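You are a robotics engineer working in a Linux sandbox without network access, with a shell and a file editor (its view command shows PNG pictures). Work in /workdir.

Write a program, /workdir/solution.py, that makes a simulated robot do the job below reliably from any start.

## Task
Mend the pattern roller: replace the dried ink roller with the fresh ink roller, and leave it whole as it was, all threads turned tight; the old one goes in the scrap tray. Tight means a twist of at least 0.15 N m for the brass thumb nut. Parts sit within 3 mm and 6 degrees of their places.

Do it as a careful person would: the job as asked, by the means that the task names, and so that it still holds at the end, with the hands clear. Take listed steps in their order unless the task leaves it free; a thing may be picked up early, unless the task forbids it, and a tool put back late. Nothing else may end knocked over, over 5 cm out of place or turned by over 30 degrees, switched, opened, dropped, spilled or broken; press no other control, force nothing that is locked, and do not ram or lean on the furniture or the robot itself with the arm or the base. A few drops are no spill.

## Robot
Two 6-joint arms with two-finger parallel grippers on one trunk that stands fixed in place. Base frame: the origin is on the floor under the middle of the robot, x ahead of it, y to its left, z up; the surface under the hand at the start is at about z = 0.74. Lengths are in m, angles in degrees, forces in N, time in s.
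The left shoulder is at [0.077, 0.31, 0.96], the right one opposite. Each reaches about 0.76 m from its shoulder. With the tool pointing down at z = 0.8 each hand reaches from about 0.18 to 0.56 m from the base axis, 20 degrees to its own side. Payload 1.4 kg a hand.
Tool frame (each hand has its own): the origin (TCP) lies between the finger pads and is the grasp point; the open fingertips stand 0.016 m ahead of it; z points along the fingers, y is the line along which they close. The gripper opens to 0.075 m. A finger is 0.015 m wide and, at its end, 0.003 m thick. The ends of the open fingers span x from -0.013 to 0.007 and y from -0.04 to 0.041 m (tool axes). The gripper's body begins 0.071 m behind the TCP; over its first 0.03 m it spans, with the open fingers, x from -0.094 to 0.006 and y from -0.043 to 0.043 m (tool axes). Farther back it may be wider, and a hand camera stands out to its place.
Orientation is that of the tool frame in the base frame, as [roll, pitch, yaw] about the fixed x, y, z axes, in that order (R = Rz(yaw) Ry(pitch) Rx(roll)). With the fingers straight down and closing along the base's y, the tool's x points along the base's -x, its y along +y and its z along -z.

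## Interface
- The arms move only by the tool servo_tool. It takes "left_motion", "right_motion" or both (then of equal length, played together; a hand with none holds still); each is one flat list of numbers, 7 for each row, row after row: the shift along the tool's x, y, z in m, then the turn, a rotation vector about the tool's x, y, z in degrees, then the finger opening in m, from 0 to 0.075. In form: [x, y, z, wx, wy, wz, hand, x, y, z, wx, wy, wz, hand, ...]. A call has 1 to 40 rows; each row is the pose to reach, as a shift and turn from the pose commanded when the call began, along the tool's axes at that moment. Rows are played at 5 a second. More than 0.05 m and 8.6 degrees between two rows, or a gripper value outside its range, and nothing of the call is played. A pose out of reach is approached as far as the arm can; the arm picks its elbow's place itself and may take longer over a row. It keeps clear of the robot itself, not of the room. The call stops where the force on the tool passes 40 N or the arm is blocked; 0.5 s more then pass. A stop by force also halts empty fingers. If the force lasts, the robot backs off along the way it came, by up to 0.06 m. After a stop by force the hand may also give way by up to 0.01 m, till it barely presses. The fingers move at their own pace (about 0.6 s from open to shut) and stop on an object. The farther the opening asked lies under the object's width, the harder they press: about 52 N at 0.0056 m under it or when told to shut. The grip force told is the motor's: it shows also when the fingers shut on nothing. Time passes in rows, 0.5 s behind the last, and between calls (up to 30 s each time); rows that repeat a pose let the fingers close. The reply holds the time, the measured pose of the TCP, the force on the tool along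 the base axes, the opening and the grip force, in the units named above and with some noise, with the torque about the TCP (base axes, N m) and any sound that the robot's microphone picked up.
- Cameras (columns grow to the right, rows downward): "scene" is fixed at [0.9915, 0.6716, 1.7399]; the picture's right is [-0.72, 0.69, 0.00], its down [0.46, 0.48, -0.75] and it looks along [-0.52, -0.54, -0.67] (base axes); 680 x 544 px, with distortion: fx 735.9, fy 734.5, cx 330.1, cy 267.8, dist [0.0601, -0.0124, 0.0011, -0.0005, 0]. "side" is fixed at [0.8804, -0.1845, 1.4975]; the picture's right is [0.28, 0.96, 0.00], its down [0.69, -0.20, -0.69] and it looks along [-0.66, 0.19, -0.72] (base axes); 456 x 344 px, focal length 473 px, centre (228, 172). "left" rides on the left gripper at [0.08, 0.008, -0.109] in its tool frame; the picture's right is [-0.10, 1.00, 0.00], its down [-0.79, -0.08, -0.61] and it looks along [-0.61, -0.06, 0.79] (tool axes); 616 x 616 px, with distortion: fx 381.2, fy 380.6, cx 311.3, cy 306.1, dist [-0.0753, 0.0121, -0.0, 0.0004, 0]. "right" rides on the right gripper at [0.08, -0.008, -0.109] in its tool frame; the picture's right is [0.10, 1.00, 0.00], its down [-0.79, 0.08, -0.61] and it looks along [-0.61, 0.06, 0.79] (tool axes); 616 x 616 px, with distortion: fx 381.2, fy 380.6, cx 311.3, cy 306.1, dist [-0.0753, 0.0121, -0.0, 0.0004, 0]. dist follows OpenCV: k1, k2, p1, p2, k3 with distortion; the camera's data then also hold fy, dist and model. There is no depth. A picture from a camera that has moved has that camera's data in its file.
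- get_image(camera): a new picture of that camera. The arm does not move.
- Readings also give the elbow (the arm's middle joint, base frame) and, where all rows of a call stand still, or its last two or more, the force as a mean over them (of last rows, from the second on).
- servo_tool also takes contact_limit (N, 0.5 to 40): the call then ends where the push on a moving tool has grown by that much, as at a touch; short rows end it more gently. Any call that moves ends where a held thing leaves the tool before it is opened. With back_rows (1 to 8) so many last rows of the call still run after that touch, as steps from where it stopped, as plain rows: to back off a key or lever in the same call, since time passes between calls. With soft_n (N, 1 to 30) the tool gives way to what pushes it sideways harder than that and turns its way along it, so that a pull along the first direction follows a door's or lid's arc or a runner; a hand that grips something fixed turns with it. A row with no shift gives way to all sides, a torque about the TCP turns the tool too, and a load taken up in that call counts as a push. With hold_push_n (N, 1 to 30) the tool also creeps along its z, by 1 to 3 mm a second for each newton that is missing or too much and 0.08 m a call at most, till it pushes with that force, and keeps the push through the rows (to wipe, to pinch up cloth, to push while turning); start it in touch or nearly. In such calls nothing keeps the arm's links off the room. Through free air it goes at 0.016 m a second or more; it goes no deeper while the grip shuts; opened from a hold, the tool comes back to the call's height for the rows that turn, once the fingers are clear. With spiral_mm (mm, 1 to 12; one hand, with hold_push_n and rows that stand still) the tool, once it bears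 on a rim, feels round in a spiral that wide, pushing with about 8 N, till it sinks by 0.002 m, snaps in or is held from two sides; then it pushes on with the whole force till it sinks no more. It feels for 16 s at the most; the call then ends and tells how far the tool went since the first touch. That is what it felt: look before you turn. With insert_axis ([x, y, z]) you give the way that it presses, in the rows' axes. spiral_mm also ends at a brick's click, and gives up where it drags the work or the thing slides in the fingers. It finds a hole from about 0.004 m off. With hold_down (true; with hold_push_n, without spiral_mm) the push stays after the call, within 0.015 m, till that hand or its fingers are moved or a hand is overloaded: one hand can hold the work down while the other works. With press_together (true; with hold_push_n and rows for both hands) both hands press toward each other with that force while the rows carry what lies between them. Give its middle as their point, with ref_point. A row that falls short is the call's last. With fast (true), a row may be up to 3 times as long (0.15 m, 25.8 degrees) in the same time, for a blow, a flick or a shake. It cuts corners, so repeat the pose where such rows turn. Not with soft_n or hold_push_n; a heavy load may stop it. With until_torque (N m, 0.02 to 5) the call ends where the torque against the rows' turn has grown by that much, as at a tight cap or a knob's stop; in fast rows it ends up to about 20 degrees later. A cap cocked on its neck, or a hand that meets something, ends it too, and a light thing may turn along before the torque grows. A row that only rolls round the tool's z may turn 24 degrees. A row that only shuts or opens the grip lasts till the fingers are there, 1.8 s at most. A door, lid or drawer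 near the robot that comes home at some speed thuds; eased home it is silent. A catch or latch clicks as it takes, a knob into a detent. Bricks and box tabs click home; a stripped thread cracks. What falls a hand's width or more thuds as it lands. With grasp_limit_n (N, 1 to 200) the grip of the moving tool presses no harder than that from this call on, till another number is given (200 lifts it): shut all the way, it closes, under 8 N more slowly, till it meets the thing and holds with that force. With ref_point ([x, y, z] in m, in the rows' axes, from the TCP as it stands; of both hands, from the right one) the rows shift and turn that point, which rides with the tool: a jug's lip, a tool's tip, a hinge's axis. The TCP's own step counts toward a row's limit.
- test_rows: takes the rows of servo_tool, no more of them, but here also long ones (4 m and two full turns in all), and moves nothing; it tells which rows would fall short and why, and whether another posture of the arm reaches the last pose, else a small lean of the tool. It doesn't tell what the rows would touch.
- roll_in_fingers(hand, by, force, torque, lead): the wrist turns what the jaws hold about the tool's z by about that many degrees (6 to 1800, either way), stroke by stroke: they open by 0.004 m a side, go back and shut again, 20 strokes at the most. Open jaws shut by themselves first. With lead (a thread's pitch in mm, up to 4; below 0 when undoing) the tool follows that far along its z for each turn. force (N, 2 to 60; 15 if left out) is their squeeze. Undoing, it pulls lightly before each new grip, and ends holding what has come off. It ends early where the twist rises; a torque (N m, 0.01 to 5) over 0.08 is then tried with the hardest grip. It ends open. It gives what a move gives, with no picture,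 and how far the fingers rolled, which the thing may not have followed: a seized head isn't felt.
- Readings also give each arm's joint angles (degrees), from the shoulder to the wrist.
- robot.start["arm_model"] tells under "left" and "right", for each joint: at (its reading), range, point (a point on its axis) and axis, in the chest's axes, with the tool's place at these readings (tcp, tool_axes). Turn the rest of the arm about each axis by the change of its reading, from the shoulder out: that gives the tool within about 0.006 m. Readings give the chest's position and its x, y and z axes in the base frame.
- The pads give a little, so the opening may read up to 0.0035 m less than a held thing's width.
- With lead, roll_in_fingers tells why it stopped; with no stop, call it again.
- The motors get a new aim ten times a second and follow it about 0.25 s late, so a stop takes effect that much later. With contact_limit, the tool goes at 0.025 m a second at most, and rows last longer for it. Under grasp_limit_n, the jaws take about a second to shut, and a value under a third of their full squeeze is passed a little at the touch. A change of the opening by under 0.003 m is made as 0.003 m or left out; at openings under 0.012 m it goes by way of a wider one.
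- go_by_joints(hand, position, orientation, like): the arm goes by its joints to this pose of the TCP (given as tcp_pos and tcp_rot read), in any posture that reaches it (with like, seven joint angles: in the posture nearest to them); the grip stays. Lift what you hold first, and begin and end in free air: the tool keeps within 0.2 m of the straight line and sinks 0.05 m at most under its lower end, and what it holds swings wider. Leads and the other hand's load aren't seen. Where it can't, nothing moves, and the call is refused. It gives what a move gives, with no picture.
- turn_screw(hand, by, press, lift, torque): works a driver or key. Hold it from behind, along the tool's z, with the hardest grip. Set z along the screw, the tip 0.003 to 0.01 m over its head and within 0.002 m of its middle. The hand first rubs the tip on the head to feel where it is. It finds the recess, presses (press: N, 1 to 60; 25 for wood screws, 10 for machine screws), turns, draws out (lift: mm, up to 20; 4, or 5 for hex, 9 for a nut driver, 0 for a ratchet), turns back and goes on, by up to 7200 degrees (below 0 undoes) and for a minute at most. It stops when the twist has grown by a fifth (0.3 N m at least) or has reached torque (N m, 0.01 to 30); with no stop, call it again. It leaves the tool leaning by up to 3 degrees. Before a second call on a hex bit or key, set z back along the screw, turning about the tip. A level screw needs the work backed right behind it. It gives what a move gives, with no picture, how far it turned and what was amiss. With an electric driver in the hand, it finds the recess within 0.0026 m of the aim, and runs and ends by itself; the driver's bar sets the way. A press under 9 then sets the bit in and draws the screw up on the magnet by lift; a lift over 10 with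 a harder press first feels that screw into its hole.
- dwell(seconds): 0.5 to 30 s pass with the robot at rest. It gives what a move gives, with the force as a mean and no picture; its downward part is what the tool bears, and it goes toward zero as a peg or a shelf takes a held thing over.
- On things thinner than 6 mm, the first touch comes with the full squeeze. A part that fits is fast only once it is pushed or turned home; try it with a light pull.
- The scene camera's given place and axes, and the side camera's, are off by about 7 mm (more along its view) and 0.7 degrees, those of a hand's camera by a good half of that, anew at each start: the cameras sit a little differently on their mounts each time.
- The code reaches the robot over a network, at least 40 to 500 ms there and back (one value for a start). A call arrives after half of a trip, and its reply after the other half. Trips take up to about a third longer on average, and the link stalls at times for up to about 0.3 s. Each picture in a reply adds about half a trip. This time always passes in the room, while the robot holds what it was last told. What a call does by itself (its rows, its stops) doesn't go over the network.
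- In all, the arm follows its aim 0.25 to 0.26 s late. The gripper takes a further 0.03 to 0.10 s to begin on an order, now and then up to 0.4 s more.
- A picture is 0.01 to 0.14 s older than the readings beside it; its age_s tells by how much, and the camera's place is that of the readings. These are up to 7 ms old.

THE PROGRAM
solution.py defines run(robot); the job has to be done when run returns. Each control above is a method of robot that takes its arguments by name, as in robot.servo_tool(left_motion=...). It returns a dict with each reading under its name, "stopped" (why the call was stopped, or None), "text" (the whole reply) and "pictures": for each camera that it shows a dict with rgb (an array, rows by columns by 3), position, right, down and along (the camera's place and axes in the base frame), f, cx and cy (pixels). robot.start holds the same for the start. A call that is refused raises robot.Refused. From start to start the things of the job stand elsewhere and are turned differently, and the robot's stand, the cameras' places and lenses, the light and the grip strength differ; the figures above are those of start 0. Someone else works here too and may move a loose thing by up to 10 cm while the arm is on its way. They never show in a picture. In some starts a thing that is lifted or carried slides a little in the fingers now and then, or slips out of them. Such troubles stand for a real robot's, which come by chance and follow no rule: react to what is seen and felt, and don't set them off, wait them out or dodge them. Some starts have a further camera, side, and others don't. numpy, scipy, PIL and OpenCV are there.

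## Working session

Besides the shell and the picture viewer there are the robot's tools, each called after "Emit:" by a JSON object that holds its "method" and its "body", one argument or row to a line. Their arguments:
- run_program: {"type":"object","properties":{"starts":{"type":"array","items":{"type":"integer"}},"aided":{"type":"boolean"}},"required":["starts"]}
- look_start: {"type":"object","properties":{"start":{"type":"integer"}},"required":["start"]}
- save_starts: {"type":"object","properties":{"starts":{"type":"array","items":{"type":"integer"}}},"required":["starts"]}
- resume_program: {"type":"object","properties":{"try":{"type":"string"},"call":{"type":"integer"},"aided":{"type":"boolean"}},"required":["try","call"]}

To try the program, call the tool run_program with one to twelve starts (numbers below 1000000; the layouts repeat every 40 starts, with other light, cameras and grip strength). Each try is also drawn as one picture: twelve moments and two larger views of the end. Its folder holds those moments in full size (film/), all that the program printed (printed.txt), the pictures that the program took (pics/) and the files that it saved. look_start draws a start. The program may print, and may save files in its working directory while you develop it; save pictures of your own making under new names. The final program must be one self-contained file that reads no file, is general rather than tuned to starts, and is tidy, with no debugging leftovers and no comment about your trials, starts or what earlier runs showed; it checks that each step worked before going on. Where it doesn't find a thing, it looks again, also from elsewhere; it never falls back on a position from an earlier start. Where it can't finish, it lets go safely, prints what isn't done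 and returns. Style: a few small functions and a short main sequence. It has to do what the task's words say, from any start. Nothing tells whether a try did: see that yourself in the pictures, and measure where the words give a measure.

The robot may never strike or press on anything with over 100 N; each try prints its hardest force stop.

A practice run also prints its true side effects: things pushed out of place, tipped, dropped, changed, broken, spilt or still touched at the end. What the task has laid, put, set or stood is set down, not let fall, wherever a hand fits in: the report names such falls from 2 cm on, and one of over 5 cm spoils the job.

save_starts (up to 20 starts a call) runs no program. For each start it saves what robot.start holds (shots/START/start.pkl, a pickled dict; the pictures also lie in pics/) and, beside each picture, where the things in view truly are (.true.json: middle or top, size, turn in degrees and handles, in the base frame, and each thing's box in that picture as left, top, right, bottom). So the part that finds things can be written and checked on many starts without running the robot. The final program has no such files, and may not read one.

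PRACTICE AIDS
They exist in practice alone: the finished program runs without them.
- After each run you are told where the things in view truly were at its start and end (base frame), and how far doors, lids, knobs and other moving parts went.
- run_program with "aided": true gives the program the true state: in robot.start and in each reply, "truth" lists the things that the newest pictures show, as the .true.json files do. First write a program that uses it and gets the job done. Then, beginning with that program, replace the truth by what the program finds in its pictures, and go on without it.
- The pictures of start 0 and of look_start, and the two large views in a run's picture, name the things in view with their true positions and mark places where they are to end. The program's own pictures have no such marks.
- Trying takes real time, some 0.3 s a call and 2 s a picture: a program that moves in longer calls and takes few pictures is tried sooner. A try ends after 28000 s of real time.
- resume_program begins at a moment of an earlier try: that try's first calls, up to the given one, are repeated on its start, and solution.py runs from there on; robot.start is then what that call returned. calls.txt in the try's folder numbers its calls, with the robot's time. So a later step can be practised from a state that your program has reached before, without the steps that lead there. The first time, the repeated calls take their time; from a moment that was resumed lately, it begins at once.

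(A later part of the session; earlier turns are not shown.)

```bash
cd /workdir; cat > tab.py <<'E'
import json,pickle,glob,numpy as np
for s in range(40):
    th={}
    for f in glob.glob(f'shots/{s}/pics/*.true.json'):
        for t in json.load(open(f))['things']: th[t['name']]=t
    d=pickle.load(open(f'shots/{s}/start.pkl','rb'))
    b=np.array(th['pattern roller board']['centre'])
    r=lambda n:(np.array(th[n]['centre'])-b).round(3)[:2] if n in th else None
    print(s,len(d['pictures']),b,th['pattern roller board']['yaw'],'nut',r('brass thumb nut'),'fresh',r('fresh ink roller'),'tray',r('scrap tray'),'old',r('dried ink roller'), d['pictures']['scene']['position'], d['pictures']['right']['f'],d['pictures']['right']['rgb'].shape)
E
python3 tab.py
```

```text
0 4 [ 0.41 -0.05  0.75] -90.0 nut [0.06  0.007] fresh [0.06  0.173] tray [-0.015 -0.165] old [0.06  0.051] [0.9915 0.6716 1.7399] 381.2 (616, 616, 3)
1 4 [0.46 0.   0.75] -90.0 nut [0.06  0.007] fresh [0.001 0.198] tray [-0.015 -0.165] old [0.06  0.051] [ 0.9859 -0.0872  1.3134] 381.2 (616, 616, 3)
2 4 [0.36 0.05 0.75] -90.0 nut [0.06  0.007] fresh [0.067 0.156] tray [-0.015 -0.165] old [0.06  0.051] [1.2033 0.2162 1.4761] 381.2 (616, 616, 3)
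3 4 [0.31 0.   0.75] -90.0 nut [0.06  0.007] fresh [-0.057  0.196] tray [-0.015 -0.165] old [0.06  0.051] [1.0227 0.3528 1.5329] 381.2 (616, 616, 3)
4 4 [ 0.41 -0.05  0.75] -90.0 nut [0.06  0.007] fresh [-0.075  0.183] tray [-0.015 -0.165] old [0.06  0.051] [ 0.8615 -0.3309  1.3006] 381.2 (616, 616, 3)
5 4 [0.36 0.1  0.75] -90.0 nut [0.06  0.007] fresh [-0.04   0.128] tray [-0.015 -0.165] old [0.06  0.051] [ 0.8809 -0.0407  1.3202] 381.2 (616, 616, 3)
6 4 [0.46 0.   0.75] -90.0 nut [0.06  0.007] fresh [-0.041  0.131] tray [-0.015 -0.165] old [0.06  0.051] [0.8578 0.3644 1.2885] 381.2 (616, 616, 3)
7 4 [ 0.41 -0.05  0.75] -90.0 nut [0.06  0.007] fresh [-0.018  0.215] tray [-0.015 -0.165] old [0.06  0.051] [ 0.8743 -0.2132  1.3705] 381.2 (616, 616, 3)
8 4 [0.31 0.05 0.75] -90.0 nut [0.06  0.007] fresh [-0.02   0.084] tray [-0.015 -0.165] old [0.06  0.051] [ 0.699  -0.2817  1.3694] 381.2 (616, 616, 3)
9 4 [0.31 0.05 0.75] -90.0 nut [0.06  0.007] fresh [0.005 0.093] tray [-0.015 -0.165] old [0.06  0.051] [ 0.846  -0.0281  1.3004] 381.2 (616, 616, 3)
10 4 [ 0.36 -0.05  0.75] -90.0 nut [0.06  0.007] fresh [-0.066  0.174] tray [-0.015 -0.165] old [0.06  0.051] [ 0.8323 -0.1212  1.3569] 381.2 (616, 616, 3)
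11 4 [0.41 0.05 0.75] -90.0 nut [0.06  0.007] fresh [-0.049  0.139] tray [-0.015 -0.165] old [0.06  0.051] [0.9298 0.1148 1.2967] 381.2 (616, 616, 3)
12 4 [ 0.41 -0.05  0.75] -90.0 nut [0.06  0.007] fresh [-0.034  0.207] tray [-0.015 -0.165] old [0.06  0.051] [ 1.2513 -0.0403  1.4584] 381.2 (616, 616, 3)
13 4 [0.46 0.05 0.75] -90.0 nut [0.06  0.007] fresh [0.004 0.003] tray [-0.015 -0.165] old [0.06  0.051] [1.0428 0.2767 1.731 ] 381.2 (616, 616, 3)
14 4 [0.41 0.05 0.75] -90.0 nut [0.06  0.007] fresh [0.009 0.193] tray [-0.015 -0.165] old [0.06  0.051] [1.2164 0.1545 1.5281] 381.2 (616, 616, 3)
15 4 [0.46 0.05 0.75] -90.0 nut [0.06  0.007] fresh [-0.003  0.247] tray [-0.015 -0.165] old [0.06  0.051] [0.9366 0.0708 1.4257] 381.2 (616, 616, 3)
16 4 [ 0.36 -0.05  0.75] -90.0 nut [0.06  0.007] fresh [-0.041  0.123] tray [-0.015 -0.165] old [0.06  0.051] [1.0854 0.1428 1.5794] 381.2 (616, 616, 3)
17 4 [0.36 0.   0.75] -90.0 nut [0.06  0.007] fresh [-0.093  0.187] tray [-0.015 -0.165] old [0.06  0.051] [ 0.8958 -0.3552  1.7112] 381.2 (616, 616, 3)
18 4 [0.31 0.   0.75] -90.0 nut [0.06  0.007] fresh [0.11  0.034] tray [-0.059  0.133] old [0.06  0.051] [ 7.9320e-01 -6.0000e-04  1.3538e+00] 381.2 (616, 616, 3)
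19 4 [0.36 0.   0.75] -90.0 nut [0.06  0.007] fresh [-0.097  0.111] tray [-0.015 -0.165] old [0.06  0.051] [0.8188 0.1562 1.3599] 381.2 (616, 616, 3)
20 4 [0.31 0.05 0.75] -90.0 nut [0.06  0.007] fresh [-0.01   0.114] tray [-0.015 -0.165] old [0.06  0.051] [0.8185 0.0909 1.3337] 381.2 (616, 616, 3)
21 4 [0.46 0.   0.75] -90.0 nut [0.06  0.007] fresh [-0.014 -0.058] tray [-0.015 -0.165] old [0.06  0.051] [0.8861 0.1389 1.4133] 381.2 (616, 616, 3)
22 4 [ 0.31 -0.1   0.75] -90.0 nut [0.06  0.007] fresh [0.099 0.165] tray [-0.015 -0.165] old [0.06  0.051] [ 0.8543 -0.2019  1.3481] 381.2 (616, 616, 3)
23 4 [ 0.31 -0.05  0.75] -90.0 nut [0.06  0.007] fresh [-0.126  0.206] tray [-0.015 -0.165] old [0.06  0.051] [1.0099 0.2718 1.5761] 381.2 (616, 616, 3)
24 4 [0.31 0.   0.75] -90.0 nut [0.06  0.007] fresh [-0.087  0.126] tray [-0.015 -0.165] old [0.06  0.051] [ 0.8263 -0.0983  1.8168] 381.2 (616, 616, 3)
25 4 [0.31 0.05 0.75] -90.0 nut [0.06  0.007] fresh [0.034 0.166] tray [-0.015 -0.165] old [0.06  0.051] [ 0.9638 -0.3686  1.6164] 381.2 (616, 616, 3)
26 4 [0.41 0.   0.75] -90.0 nut [0.06  0.007] fresh [0.096 0.167] tray [-0.015 -0.165] old [0.06  0.051] [0.9053 0.1363 1.4089] 381.2 (616, 616, 3)
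27 4 [0.41 0.   0.75] -90.0 nut [0.06  0.007] fresh [-0.126  0.129] tray [-0.015 -0.165] old [0.06  0.051] [ 0.8036 -0.1613  1.4275] 381.2 (616, 616, 3)
28 4 [0.36 0.   0.75] -90.0 nut [0.06  0.007] fresh [0.015 0.192] tray [-0.015 -0.165] old [0.06  0.051] [0.8226 0.1183 1.4014] 381.2 (616, 616, 3)
29 4 [0.36 0.1  0.75] -90.0 nut [0.06  0.007] fresh [-0.026  0.089] tray [-0.015 -0.165] old [0.06  0.051] [0.8027 0.1258 1.4226] 381.2 (616, 616, 3)
30 4 [0.46 0.05 0.75] -90.0 nut [0.06  0.007] fresh [-0.041  0.088] tray [-0.015 -0.165] old [0.06  0.051] [0.9255 0.2737 1.3102] 381.2 (616, 616, 3)
31 4 [0.36 0.   0.75] -90.0 nut [0.06  0.007] fresh [0.126 0.184] tray [-0.015 -0.165] old [0.06  0.051] [ 0.8057 -0.4379  1.314 ] 381.2 (616, 616, 3)
32 4 [ 0.41 -0.05  0.75] -90.0 nut [0.06  0.007] fresh [-0.046  0.14 ] tray [-0.015 -0.165] old [0.06  0.051] [ 0.9302 -0.1573  1.2897] 381.2 (616, 616, 3)
33 4 [ 0.41 -0.05  0.75] -90.0 nut [0.06  0.007] fresh [-0.018  0.211] tray [-0.015 -0.165] old [0.06  0.051] [ 0.8379 -0.2693  1.3884] 381.2 (616, 616, 3)
34 4 [0.41 0.05 0.75] -90.0 nut [0.06  0.007] fresh [-0.086  0.135] tray [-0.015 -0.165] old [0.06  0.051] [0.9915 0.4511 1.6465] 381.2 (616, 616, 3)
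35 4 [0.46 0.   0.75] -90.0 nut [0.06  0.007] fresh [-0.113  0.175] tray [-0.015 -0.165] old [0.06  0.051] [1.2413 0.0416 1.523 ] 381.2 (616, 616, 3)
36 4 [0.46 0.   0.75] -90.0 nut [0.06  0.007] fresh [0.003 0.031] tray [-0.015 -0.165] old [0.06  0.051] [0.9132 0.2365 1.3248] 381.2 (616, 616, 3)
37 4 [ 0.41 -0.05  0.75] -90.0 nut [0.06  0.007] fresh [-0.061  0.191] tray [-0.015 -0.165] old [0.06  0.051] [0.8131 0.1533 1.4093] 381.2 (616, 616, 3)
38 4 [ 0.36 -0.1   0.75] -90.0 nut [0.06  0.007] fresh [0.033 0.172] tray [-0.015 -0.165] old [0.06  0.051] [ 0.8036 -0.0596  1.4225] 381.2 (616, 616, 3)
39 4 [ 0.41 -0.05  0.75] -90.0 nut [0.06  0.007] fresh [-0.049  0.215] tray [-0.015 -0.165] old [0.06  0.051] [0.9127 0.1668 1.2858] 381.2 (616, 616, 3)
```

View /workdir/v/scene0.png

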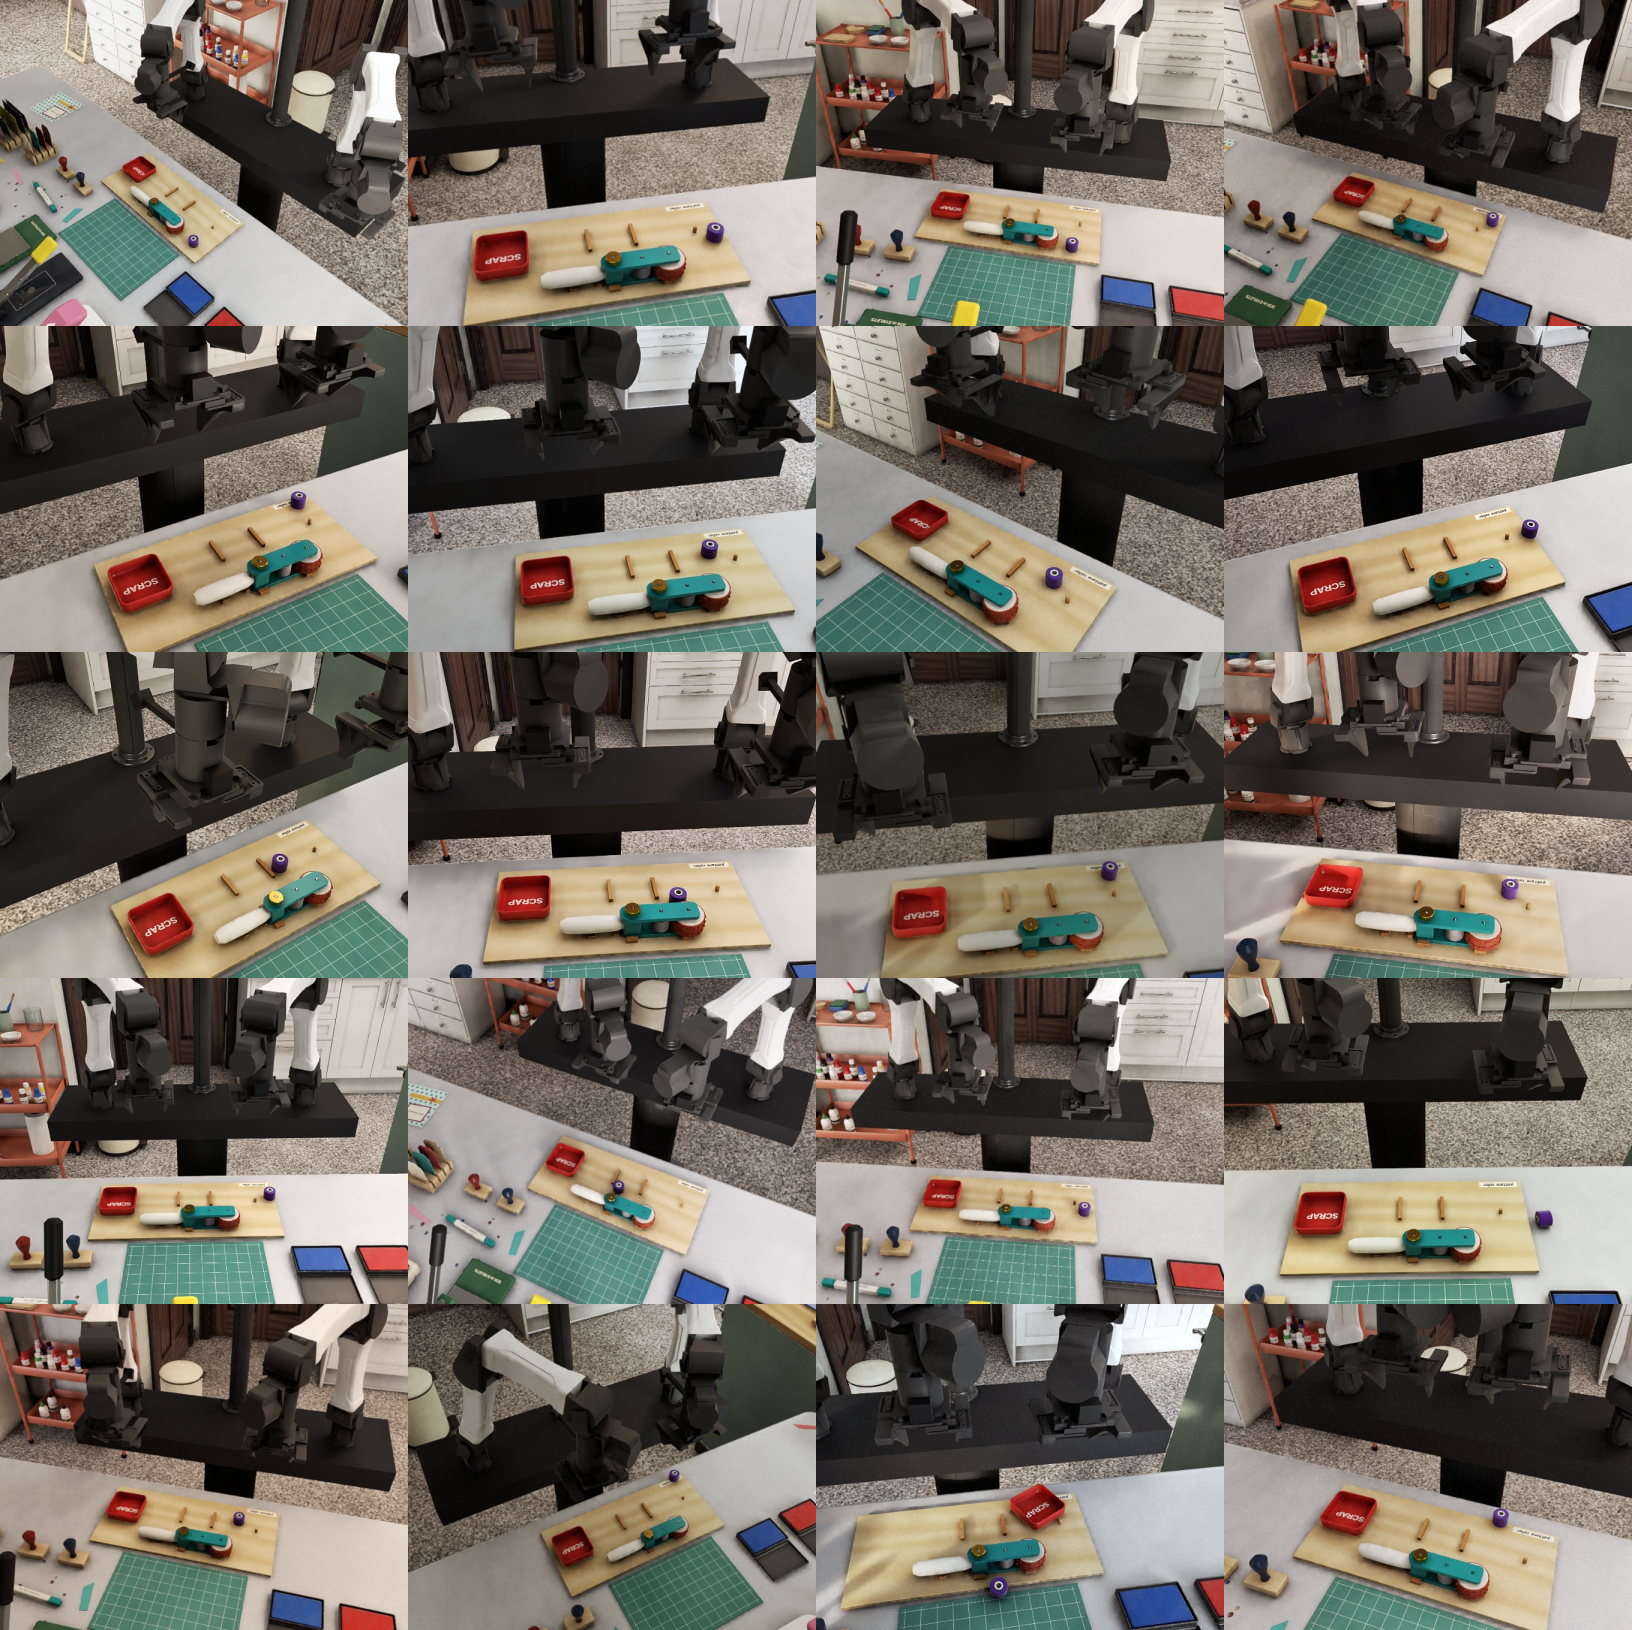

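View /workdir/v/scene1.png

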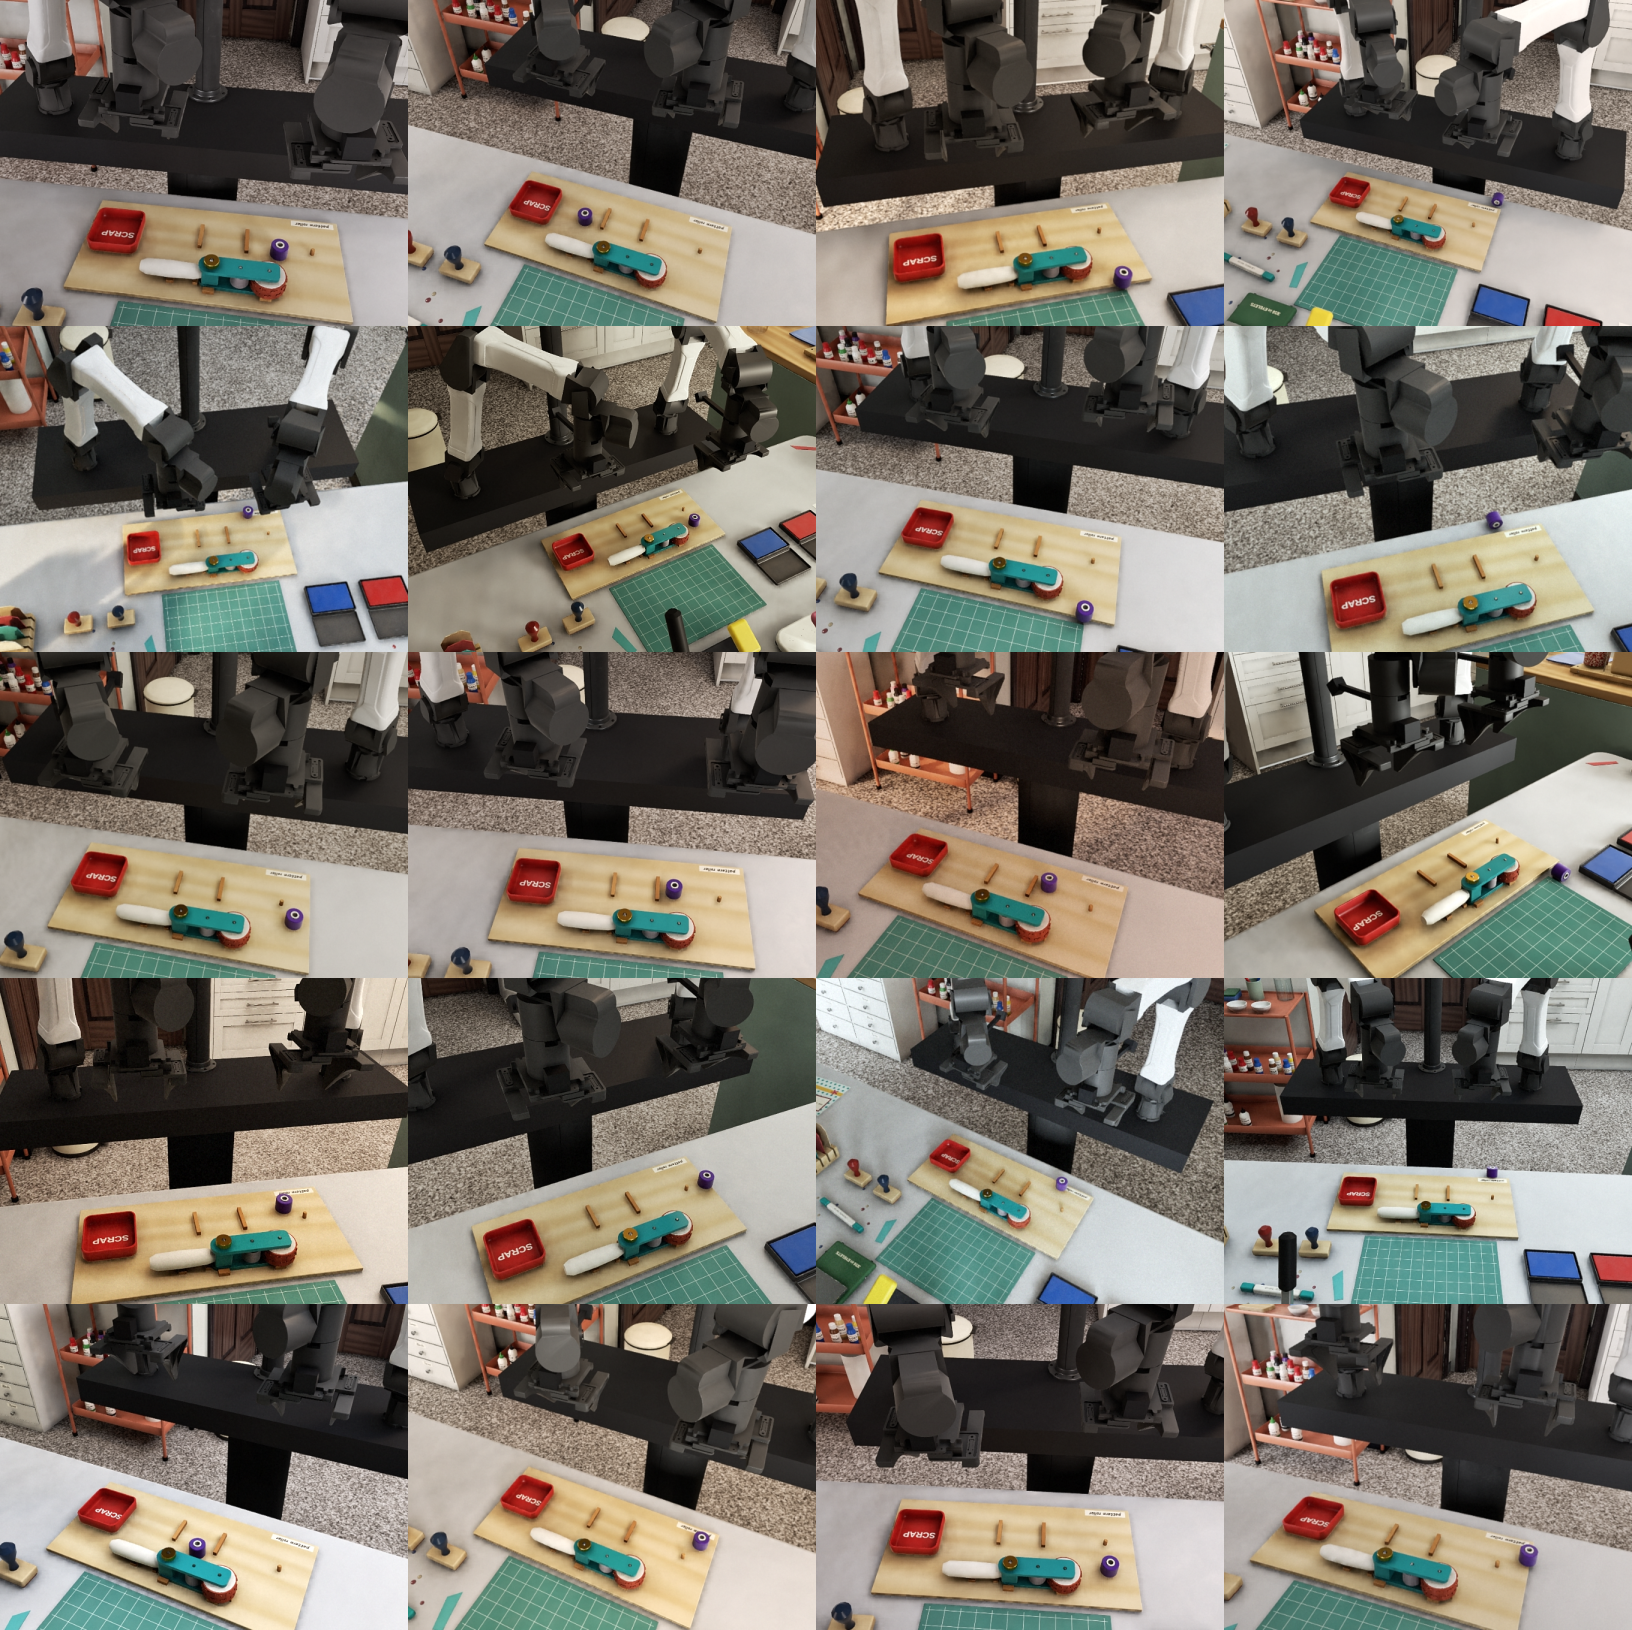

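```bash
cd /workdir; python3 -c "
import cv2,numpy as np,json
out=[]
for s in [1,4,6,9,18,30]:
    im=cv2.imread(f'shots/{s}/pics/000_scene.png')
    th={t['name']:t for t in json.load(open(f'shots/{s}/pics/000_scene.true.json'))['things']}
    b=th['side plate']['box']; cx,cy=(b[0]+b[2])//2,(b[1]+b[3])//2
    im=cv2.copyMakeBorder(im,200,200,200,200,0)
    out.append(cv2.resize(im[cy+200-80:cy+200+60,cx+200-110:cx+200+110],None,fx=3.5,fy=3.5,interpolation=cv2.INTER_CUBIC))
cv2.imwrite('v/z.png',np.vstack([np.hstack(out[i*2:i*2+2]) for i in range(3)]))
for s in [15,18,22,23,27,31,35]:
    th={t['name']:t for t in json.load(open(f'shots/{s}/pics/000_scene.true.json'))['things']}
    print(s,th['fresh ink roller'],th['scrap tray'])
"
```

```text
15 {'name': 'fresh ink roller', 'centre': [0.457, 0.297, 0.754], 'size': [0.029, 0.029, 0.026], 'yaw': 6.0, 'tilt': 90, 'foot_top_z': [0.736, 0.772], 'box': [518, 387, 548, 415]} {'name': 'scrap tray', 'centre': [0.445, -0.115, 0.761], 'size': [0.085, 0.085, 0.024], 'yaw': -90.0, 'tilt': 0, 'foot_top_z': [0.749, 0.773], 'box': [117, 356, 205, 430]}
18 {'name': 'fresh ink roller', 'centre': [0.42, 0.034, 0.759], 'size': [0.029, 0.029, 0.026], 'yaw': -109.0, 'tilt': 16, 'foot_top_z': [0.742, 0.777], 'box': [290, 455, 319, 491]} {'name': 'scrap tray', 'centre': [0.251, 0.133, 0.761], 'size': [0.085, 0.085, 0.024], 'yaw': -61.0, 'tilt': 0, 'foot_top_z': [0.749, 0.773], 'box': [324, 301, 416, 378]}
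22 {'name': 'fresh ink roller', 'centre': [0.409, 0.065, 0.762], 'size': [0.029, 0.029, 0.026], 'yaw': -146.0, 'tilt': 0, 'foot_top_z': [0.749, 0.775], 'box': [495, 443, 528, 482]} {'name': 'scrap tray', 'centre': [0.295, -0.265, 0.761], 'size': [0.085, 0.085, 0.024], 'yaw': -90.0, 'tilt': 0, 'foot_top_z': [0.749, 0.773], 'box': [128, 388, 217, 471]}
23 {'name': 'fresh ink roller', 'centre': [0.184, 0.156, 0.755], 'size': [0.029, 0.029, 0.026], 'yaw': 89.0, 'tilt': 90, 'foot_top_z': [0.737, 0.772], 'box': [446, 321, 467, 344]} {'name': 'scrap tray', 'centre': [0.295, -0.215, 0.761], 'size': [0.085, 0.085, 0.024], 'yaw': -90.0, 'tilt': 0, 'foot_top_z': [0.749, 0.773], 'box': [175, 295, 244, 348]}
27 {'name': 'fresh ink roller', 'centre': [0.284, 0.129, 0.755], 'size': [0.029, 0.029, 0.026], 'yaw': -94.0, 'tilt': 90, 'foot_top_z': [0.737, 0.772], 'box': [436, 309, 465, 339]} {'name': 'scrap tray', 'centre': [0.395, -0.165, 0.761], 'size': [0.085, 0.085, 0.024], 'yaw': -90.0, 'tilt': 0, 'foot_top_z': [0.749, 0.773], 'box': [175, 409, 272, 506]}
31 {'name': 'fresh ink roller', 'centre': [0.486, 0.184, 0.754], 'size': [0.029, 0.029, 0.026], 'yaw': -95.0, 'tilt': 90, 'foot_top_z': [0.734, 0.775], 'box': [545, 352, 578, 383]} {'name': 'scrap tray', 'centre': [0.345, -0.165, 0.761], 'size': [0.085, 0.085, 0.024], 'yaw': -90.0, 'tilt': 0, 'foot_top_z': [0.749, 0.773], 'box': [183, 396, 294, 491]}
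35 {'name': 'fresh ink roller', 'centre': [0.347, 0.175, 0.758], 'size': [0.029, 0.029, 0.026], 'yaw': 11.0, 'tilt': 24, 'foot_top_z': [0.739, 0.776], 'box': [438, 314, 457, 333]} {'name': 'scrap tray', 'centre': [0.445, -0.165, 0.761], 'size': [0.085, 0.085, 0.024], 'yaw': -90.0, 'tilt': 0, 'foot_top_z': [0.749, 0.773], 'box': [190, 331, 255, 381]}
```

View /workdir/v/z.png

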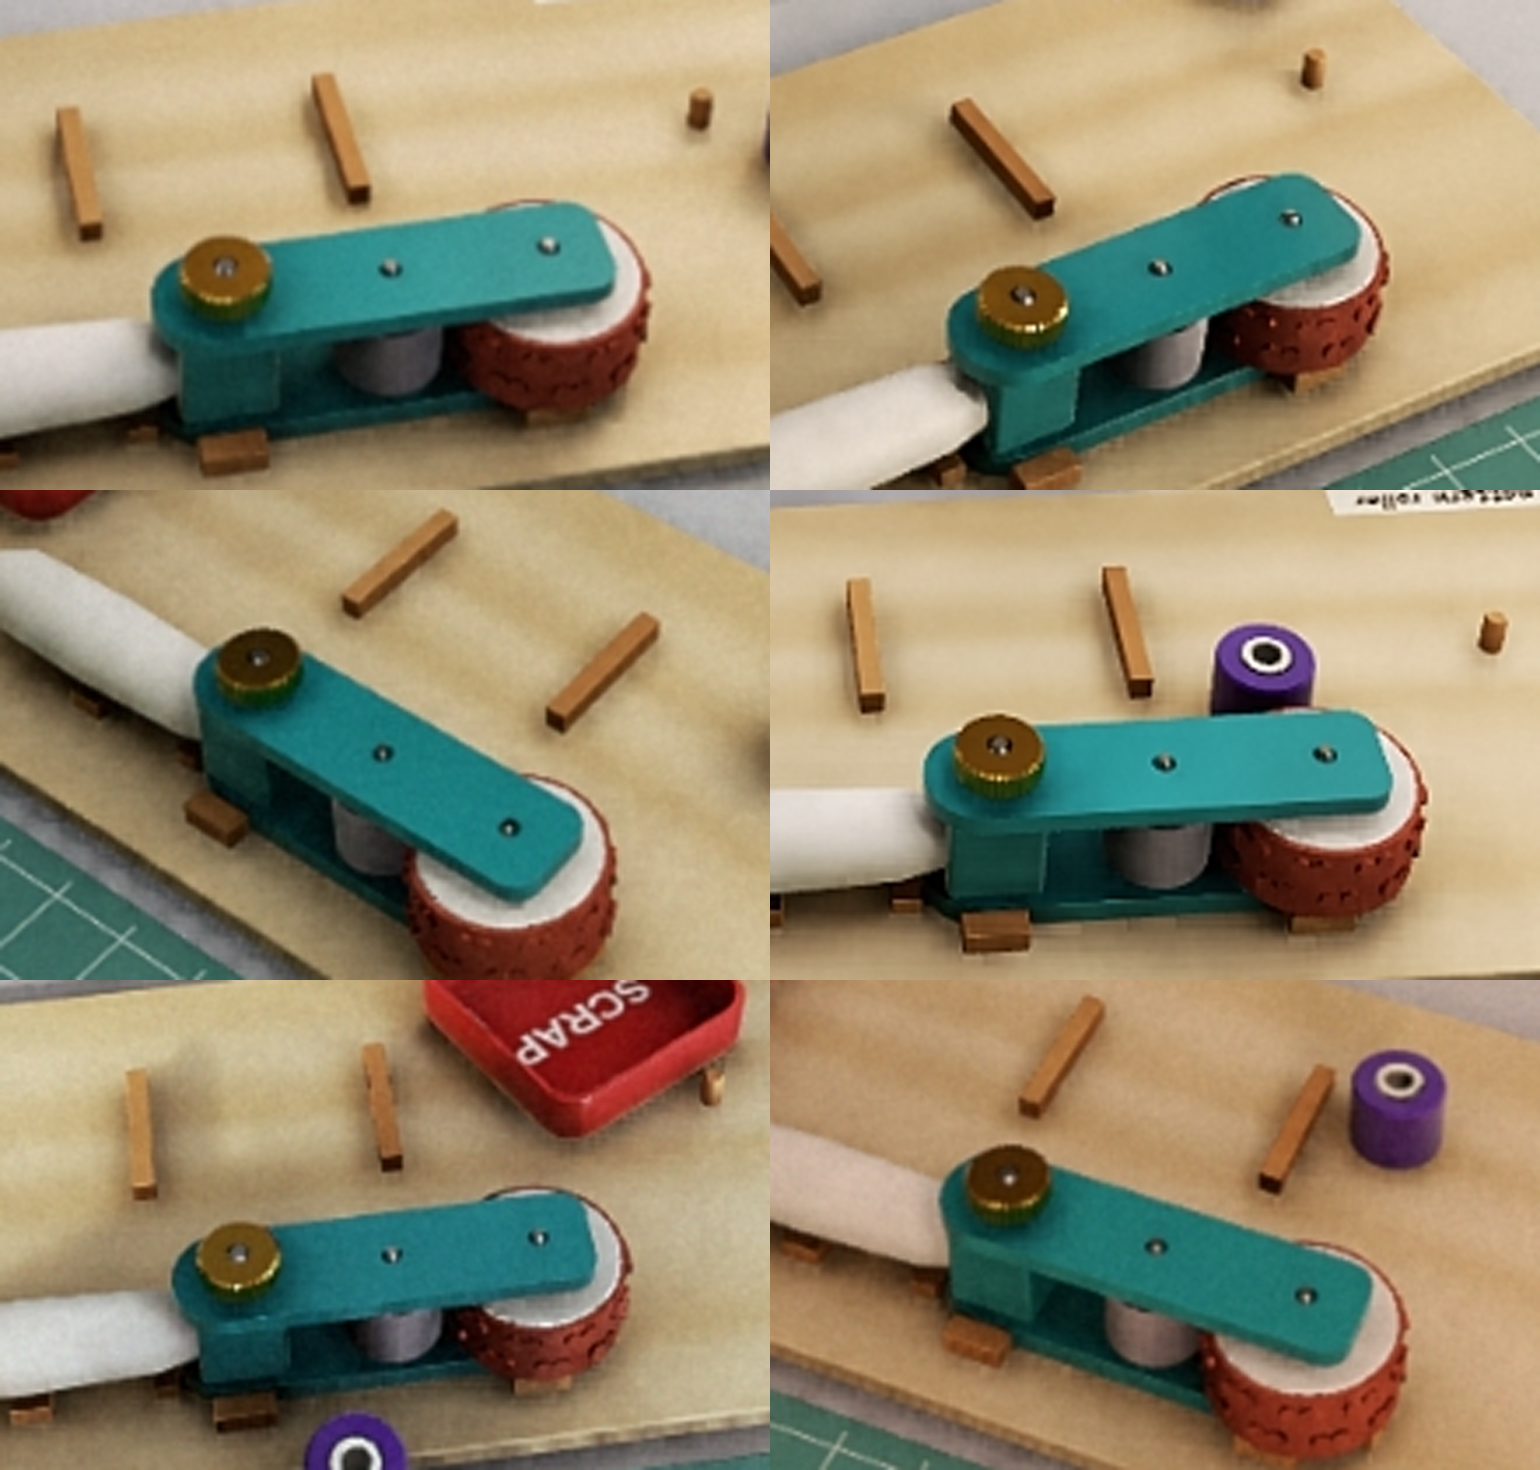

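```bash
mkdir -p /workdir/dev && cd /workdir && cat > dev/kin.py <<'E'
import numpy as np
from scipy.spatial.transform import Rotation as Rot
def rv(v): return Rot.from_rotvec(v).as_matrix()
def T(R=np.eye(3),p=(0,0,0)):
    M=np.eye(4); M[:3,:3]=R; M[:3,3]=p; return M
J=[0,1,3,4,5,6]
class Model:
    def __init__(s,start,side):
        m=start['arm_model'][side]
        s.at=np.radians(m['at'])[J]; s.rng=np.radians(m['range'])[J]
        C=np.array(start['chest axes']).T; c=np.array(start['chest position'])
        s.pt=np.array(m['point'])[J]@C.T+c; s.ax=np.array(m['axis'])[J]@C.T
        s.ax/=np.linalg.norm(s.ax,axis=1)[:,None]
        s.T0=T(Rot.from_matrix(C@np.array(m['tool_axes']).T).as_matrix(),C@m['tcp']+c)
    def fk(s,q,jac=False):
        M=np.eye(4); A=[];P=[]
        for i in range(6):
            A.append(M[:3,:3]@s.ax[i]);P.append(M[:3,:3]@s.pt[i]+M[:3,3])
            R=rv(s.ax[i]*(q[i]-s.at[i])); M=M@T(R,s.pt[i]-R@s.pt[i])
        M=M@s.T0
        if not jac: return M
        A=np.array(A);P=np.array(P)
        return M,np.vstack([np.cross(A,M[:3,3]-P).T,A.T])
    def ik(s,G,q=None):
        q=s.at.copy() if q is None else q.copy()
        for k in range(60):
            M,Jm=s.fk(q,True)
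            e=np.r_[G[:3,3]-M[:3,3],0.2*Rot.from_matrix(G[:3,:3]@M[:3,:3].T).as_rotvec()]
            if np.linalg.norm(e)<1e-5: break
            Jm[3:]*=.2
            d=np.linalg.solve(Jm.T@Jm+1e-4*np.eye(6),Jm.T@e)
            q=np.clip(q+d*min(1,.4/np.abs(d).max()),s.rng[:,0],s.rng[:,1])
        return q,np.linalg.norm(e)
def tool(p,yaw,tilt):
    return T(rv([0,0,np.radians(yaw)])@rv([0,-np.radians(tilt),0])@np.diag([-1.,1,-1]),p)
E
python3 -c "
import sys; sys.path.insert(0,'dev')
from kin import *
import pickle
np.set_printoptions(precision=1,suppress=True,linewidth=150)
d=pickle.load(open('shots/0/start.pkl','rb'))
L=Model(d,'left');R=Model(d,'right')
print(tool([0,0,0],0,20)[:3,:3].round(2).tolist())
for p in [(0.52,0.051,0.772),(0.47,0.001,0.772),(0.37,0.101,0.772)]:
  for M,y in ((L,-90),(R,90),(L,90),(R,-90)):
    for t in (0,10,20,30):
        q,e=M.ik(tool(p,y,t)); 
        if e<1e-3: print(p,'L' if M is L else 'R',y,t,np.degrees(q))
"

```

```text
[[-0.94, 0.0, 0.34], [0.0, 1.0, 0.0], [-0.34, 0.0, -0.94]]
(0.52, 0.051, 0.772) L -90 10 [ 29.8  72.8  35.8  66.5  81.3 -59.8]
(0.52, 0.051, 0.772) L -90 20 [ 26.9  64.4  52.5  53.7  72.2 -61.6]
(0.52, 0.051, 0.772) L -90 30 [ 23.9  59.7  63.2  43.9  62.8 -62.9]
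(0.52, 0.051, 0.772) R 90 30 [ 33.6  77.7  27.8  56.8  65.4 -52.5]
(0.52, 0.051, 0.772) L 90 0 [ 24.   64.7  53.   62.3  90.  114. ]
(0.52, 0.051, 0.772) L 90 10 [ 27.   72.   37.4  75.2  98.9 117.4]
(0.47, 0.001, 0.772) L -90 0 [ 39.9  84.2  13.8  81.9  90.  -50.1]
(0.47, 0.001, 0.772) L -90 10 [ 37.4  65.9  49.5  58.5  82.1 -52.2]
(0.47, 0.001, 0.772) L -90 20 [ 34.6  58.4  64.4  45.5  73.7 -53.7]
(0.47, 0.001, 0.772) L -90 30 [ 31.7  53.6  75.4  34.1  64.8 -54.4]
(0.47, 0.001, 0.772) R 90 10 [ 37.6  66.4  48.4  59.   82.1 -52. ]
(0.47, 0.001, 0.772) R 90 20 [ 34.8  58.8  63.7  45.8  73.7 -53.5]
(0.47, 0.001, 0.772) R 90 30 [ 32.   53.9  74.9  34.2  64.9 -54.2]
(0.37, 0.101, 0.772) L -90 0 [ 38.1  40.2  99.8  40.   90.  -51.9]
(0.37, 0.101, 0.772) L -90 10 [ 34.5  35.3 107.3  31.6  81.8 -55. ]
(0.37, 0.101, 0.772) L -90 20 [ 30.6  31.7 113.9  23.9  72.9 -57.8]
(0.37, 0.101, 0.772) L -90 30 [ 26.4  29.7 119.5  16.4  63.4 -60.2]
(0.37, 0.101, 0.772) R 90 10 [ 53.3  65.9  49.5  56.6  84.  -36.3]
(0.37, 0.101, 0.772) R 90 20 [ 51.2  56.3  68.8  39.1  77.6 -37.1]
(0.37, 0.101, 0.772) R 90 30 [ 48.9  50.1  82.9  23.4  70.8 -37.1]
(0.37, 0.101, 0.772) L 90 0 [ 26.6  32.3 114.2  33.6  90.  116.6]
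```

```bash
cd /workdir && cat > dev/base.py <<'E'
import pickle, time
np.set_printoptions(precision=4,suppress=True,linewidth=160)
LOG=[]
def pose_of(r,side): return T(Rot.from_euler('xyz',r[side+'_tcp_rot'],degrees=True).as_matrix(),r[side+'_tcp_pos'])
def diff(A,B): return np.r_[(A[:3,3]-B[:3,3])*1000,np.degrees(Rot.from_matrix(A[:3,:3]@B[:3,:3].T).as_rotvec())].round(1)
class Arm:
    def __init__(s,robot,side):
        s.robot=robot;s.side=side;s.m=Model(robot.start,side);s.cmd=pose_of(robot.start,side);s.grip=0.075;s.r=robot.start
    def rows(s,poses,grip=None):
        out=[]
        for P in poses:
            D=np.linalg.inv(s.cmd)@P
            out+= [*D[:3,3],*np.degrees(Rot.from_matrix(D[:3,:3]).as_rotvec()),s.grip if grip is None else grip]
        return [float(v) for v in out]
    def line(s,G,step=0.025,astep=7):
        w=Rot.from_matrix(G[:3,:3]@s.cmd[:3,:3].T).as_rotvec(); d=G[:3,3]-s.cmd[:3,3]
        n=int(max(1,np.ceil(np.linalg.norm(d)/step),np.ceil(np.degrees(np.linalg.norm(w))/astep)))
        return [T(rv(w*k/n)@s.cmd[:3,:3],s.cmd[:3,3]+d*k/n) for k in range(1,n+1)]
    def play(s,poses,tag='',**kw):
        t=time.time()
        r=s.robot.servo_tool(**{s.side+'_motion':s.rows(poses)},**kw)
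        s.cmd=poses[-1]; s.note(r,tag,time.time()-t); return r
    def note(s,r,tag,dt=0):
        s.r=r
        LOG.append(dict(tag=tag,side=s.side,cmd=s.cmd.copy(),r=r))
        print(len(LOG)-1,tag,'t',r.get('clock'),'err',diff(pose_of(r,s.side),s.cmd),'F',r[s.side+'_ft_force'],'M',r[s.side+'_wrist_torque'],'open',r[s.side+'_opening'],r[s.side+'_gripper_force'],r['stopped'],list(r['pictures']),round(dt,1))
    def go(s,G,tag='',hold=1,step=0.025,**kw): return s.play(s.line(G,step)+[G]*hold,tag,**kw)
    def look(s,tag='',cam=None):
        t=time.time();r=s.robot.get_image(camera=cam or s.side)
        LOG.append(dict(tag=tag,side=s.side,cmd=s.cmd.copy(),r=r)); return r
def save():
    pickle.dump(LOG,open('log.pkl','wb'))
E
cat > dev/e1.py <<'E'
def run(robot):
    th={t['name']:t for t in robot.start['truth']} if isinstance(robot.start['truth'],list) else {t['name']:t for t in robot.start['truth']['things']}
    c=np.array(th['dried ink roller']['centre']); 
    a=Arm(robot,'left')
    try:
        r=a.go(tool(c+[0,0,0.15],-90,15),'high'); print(r['text']); print(r.keys())
        r=a.look('high'); print(r['text']); print(r.keys())
        a.go(tool(c+[0,0,0.09],-90,15),'mid')
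        a.go(tool(c+[0,0,0.06],-90,15),'low')
        a.grip=0.03; a.go(a.cmd,'g30',hold=3)
        a.grip=0.0; a.go(a.cmd,'g0',hold=3)
        a.grip=0.06
        a.go(tool(c+[0,-0.044,0.07],-90,15),'nut')
        a.go(tool(c+[0,-0.044,0.07],-40,15),'nut40')
        a.go(tool(c+[0,0,0.07],0,25),'front')
        a.go(tool(c+[-0.08,0.05,0.05],-30,0),'rests')
        a.go(tool(c+[0,0.122,0.04],-30,0),'fresh')
        print(a.robot.dwell(seconds=1)['text'])
    finally: save()
E
cat dev/kin.py dev/base.py dev/e1.py > solution.py
```

```text
(no output)
```

Emit:
{"method": "run_program", "body": {
  "starts": [0],
  "aided": true
}}

```text
start 0: the program ran to its end; ended at 22 s after 12 calls; force stops 0; side effects: none; picture: runs/003_start0/film.png
truly, at the start (base frame, m): stamp wheel middle [0.47, 0.045, 0.77], turned -90.0 degrees; fresh ink roller middle [0.47, 0.123, 0.762], turned -54.0 degrees; side plate middle [0.47, -0.001, 0.788], turned -90.0 degrees; brass thumb nut middle [0.47, -0.043, 0.796], turned -90.0 degrees; dried ink roller middle [0.47, 0.001, 0.77], turned -90.0 degrees; roller scrap top [0.395, -0.215, 0.753], turned -90.0 degrees; scrap tray middle [0.395, -0.215, 0.761], turned -90.0 degrees; pattern roller board middle [0.41, -0.05, 0.75], turned -90.0 degrees; roller frame middle [0.47, -0.047, 0.775], turned -90.0 degrees; glitter jar middle [0.42, 0.66, 0.768], turned -80.0 degrees; glue bottle middle [0.5, 0.65, 0.8], turned -110.0 degrees; word stamp middle [0.57, -0.28, 0.777], turned -90.0 degrees; note card middle [0.567, 0.52, 0.741], turned -90.0 degrees; word stamp middle [0.57, -0.38, 0.777], turned -90.0 degrees; ink pad middle [0.62, 0.37, 0.748], turned -90.0 degrees; craft mat middle [0.62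, -0.03, 0.741], turned -90.0 degrees
truly, at the end (base frame, m): stamp wheel middle [0.47, 0.045, 0.77], turned -90.0 degrees; fresh ink roller middle [0.47, 0.123, 0.762], turned -54.0 degrees; side plate middle [0.47, -0.001, 0.788], turned -90.0 degrees; brass thumb nut middle [0.47, -0.043, 0.796], turned -90.0 degrees; dried ink roller middle [0.47, 0.001, 0.77], turned -90.0 degrees; roller scrap top [0.395, -0.215, 0.753], turned -90.0 degrees; roller frame middle [0.47, -0.047, 0.775], turned -90.0 degrees; ink pad middle [0.62, 0.23, 0.748], turned -90.0 degrees; pattern roller board middle [0.41, -0.05, 0.75], turned -90.0 degrees; craft mat middle [0.62, -0.03, 0.741], turned -90.0 degrees; scrap tray middle [0.395, -0.215, 0.761], turned -90.0 degrees; ink pad middle [0.62, 0.37, 0.748], turned -90.0 degrees; word stamp middle [0.57, -0.28, 0.777], turned -90.0 degrees; card offcut middle [0.65, -0.215, 0.741], turned -168.0 degrees; word stamp middle [0.57, -0.38, 0.777], turned -90.0 degrees; tag punch lever middle [0.855, -0.05, 0.838], turned to -0.0 degrees (shut 0.0, open 26.0)
truly, parts that move: tag punch lever turns from 0 (shut) to 26 (open) degrees: -0 at the start, -0 to -0 on the way, -0 at the end; eyelet press handle turns from 0 (shut) to 60 (open) degrees: -0 at the start, -0 to -0 on the way, -0 at the end
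 1.22]
left joints allow a turn about the tool's z of: [60.0, 0.0]
chest position: [-0.0, 0.0, 0.9599]
chest axes: [[1.0, 0.0, 0.0], [0.0, 1.0, 0.0], [0.0, 0.0, 1.0]]
dict_keys(['stopped', 'text', 'clock', 'left_tcp_pos', 'left_tcp_rot', 'left_ft_force', 'left_wrist_torque', 'left_opening', 'left_gripper_force', 'left_joint angles', 'left_elbow', 'right_tcp_pos', 'right_tcp_rot', 'right_ft_force', 'right_wrist_torque', 'right_opening', 'right_gripper_force', 'right_joint angles', 'right_elbow', "left joints allow a turn about the tool's z of", 'chest position', 'chest axes', 'truth', 'pictures'])
taken
dict_keys(['stopped', 'text', 'taken', 'truth', 'pictures'])
2 mid t 6.4 err [ 2.2 -1.   3.5 -0.7 -1.   0.2] F [-5.2, 3.7, -1.8] M [-0.02, 0.0, -0.01] open 0.0751 0.0 None [] 1.1
3 low t 7.7 err [ 0.5  1.1  3.  -0.1 -0.1  0.2] F [0.2, 0.0, 1.1] M [0.03, 0.0, 0.01] open 0.0751 0.1 None [] 1.4
4 g30 t 9.5 err [-0.5  0.7  1.8  0.   0.   0.2] F [-2.3, 1.2, 0.3] M [-0.01, 0.02, 0.0] open 0.0303 0.1 None [] 1.3
5 g0 t 11.1 err [ 0.7 -0.1  2.  -0.1 -0.1  0.1] F [-2.6, 2.8, -0.7] M [0.02, 0.01, -0.02] open 0.0 37.5 None [] 1.1
6 nut t 12.2 err [-4.8  1.7 -4.5  0.6  1.  -0.3] F [3.2, -1.4, -1.5] M [0.02, 0.01, -0.06] open 0.0605 0.3 None [] 0.9
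7 nut40 t 14.6 err [ 0.5 -0.5  1.1 -0.1 -0.1 -0.4] F [2.3, -0.7, 0.6] M [-0.05, 0.04, -0.01] open 0.0605 0.1 None [] 2.2
8 front t 16.5 err [-0.2 -0.2 -2.2  0.1  0.3 -0.1] F [2.4, -1.6, 0.7] M [0.01, 0.01, 0.0] open 0.0605 0.2 None [] 1.5
9 rests t 18.5 err [ 1.6 -0.   0.8  0.2 -0.3  0.2] F [-2.7, 2.8, 0.6] M [0.02, 0.0, -0.03] open 0.0605 0.1 None [] 1.5
10 fresh t 20.3 err [ 0.8  0.   0.   0.3 -0.3  0.3] F [-3.5, 1.7, -1.3] M [0.02, -0.05, 0.01] open 0.0605 0.1 None [] 1.7
clock: 21.8
left_tcp_pos: [0.4709, 0.123, 0.81]
left_tcp_rot: [179.6, 0.1, 150.3]
left_ft_force: [-3.0, 1.2, -0.7]
left_mean force: [-3.33, 1.27, 0.15]
left_wrist_torque: [-0.01, -0.01, 0.02]
left_opening: 0.0605
left_gripper_force: 0.1
left_joint angles: [24.0, 57.7, 0.0, 57.6, 64.5, 90.4, -5.7]
left_elbow: [0.282, 0.2011, 1.1009]
right_tcp_pos: [0.2971, -0.1533, 0.9752]
right_tcp_rot: [179.7, 0.1, -179.9]
right_ft_force: [-0.5, -0.1, 0.2]
right_mean force: [0.29, 0.01, 0.22]
right_wrist_torque: [-0.02, -0.01, 0.01]
right_opening: 0.0751
right_gripper_force: 0.0
right_joint angles: [27.5, 9.6, 0.0, 95.3, 74.9, 89.8, 27.4]
right_elbow: [0.1168, -0.27, 1.22]
chest position: [-0.0, 0.0, 0.9599]
chest axes: [[1.0, 0.0, 0.0], [0.0, 1.0, 0.0], [0.0, 0.0, 1.0]]
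```

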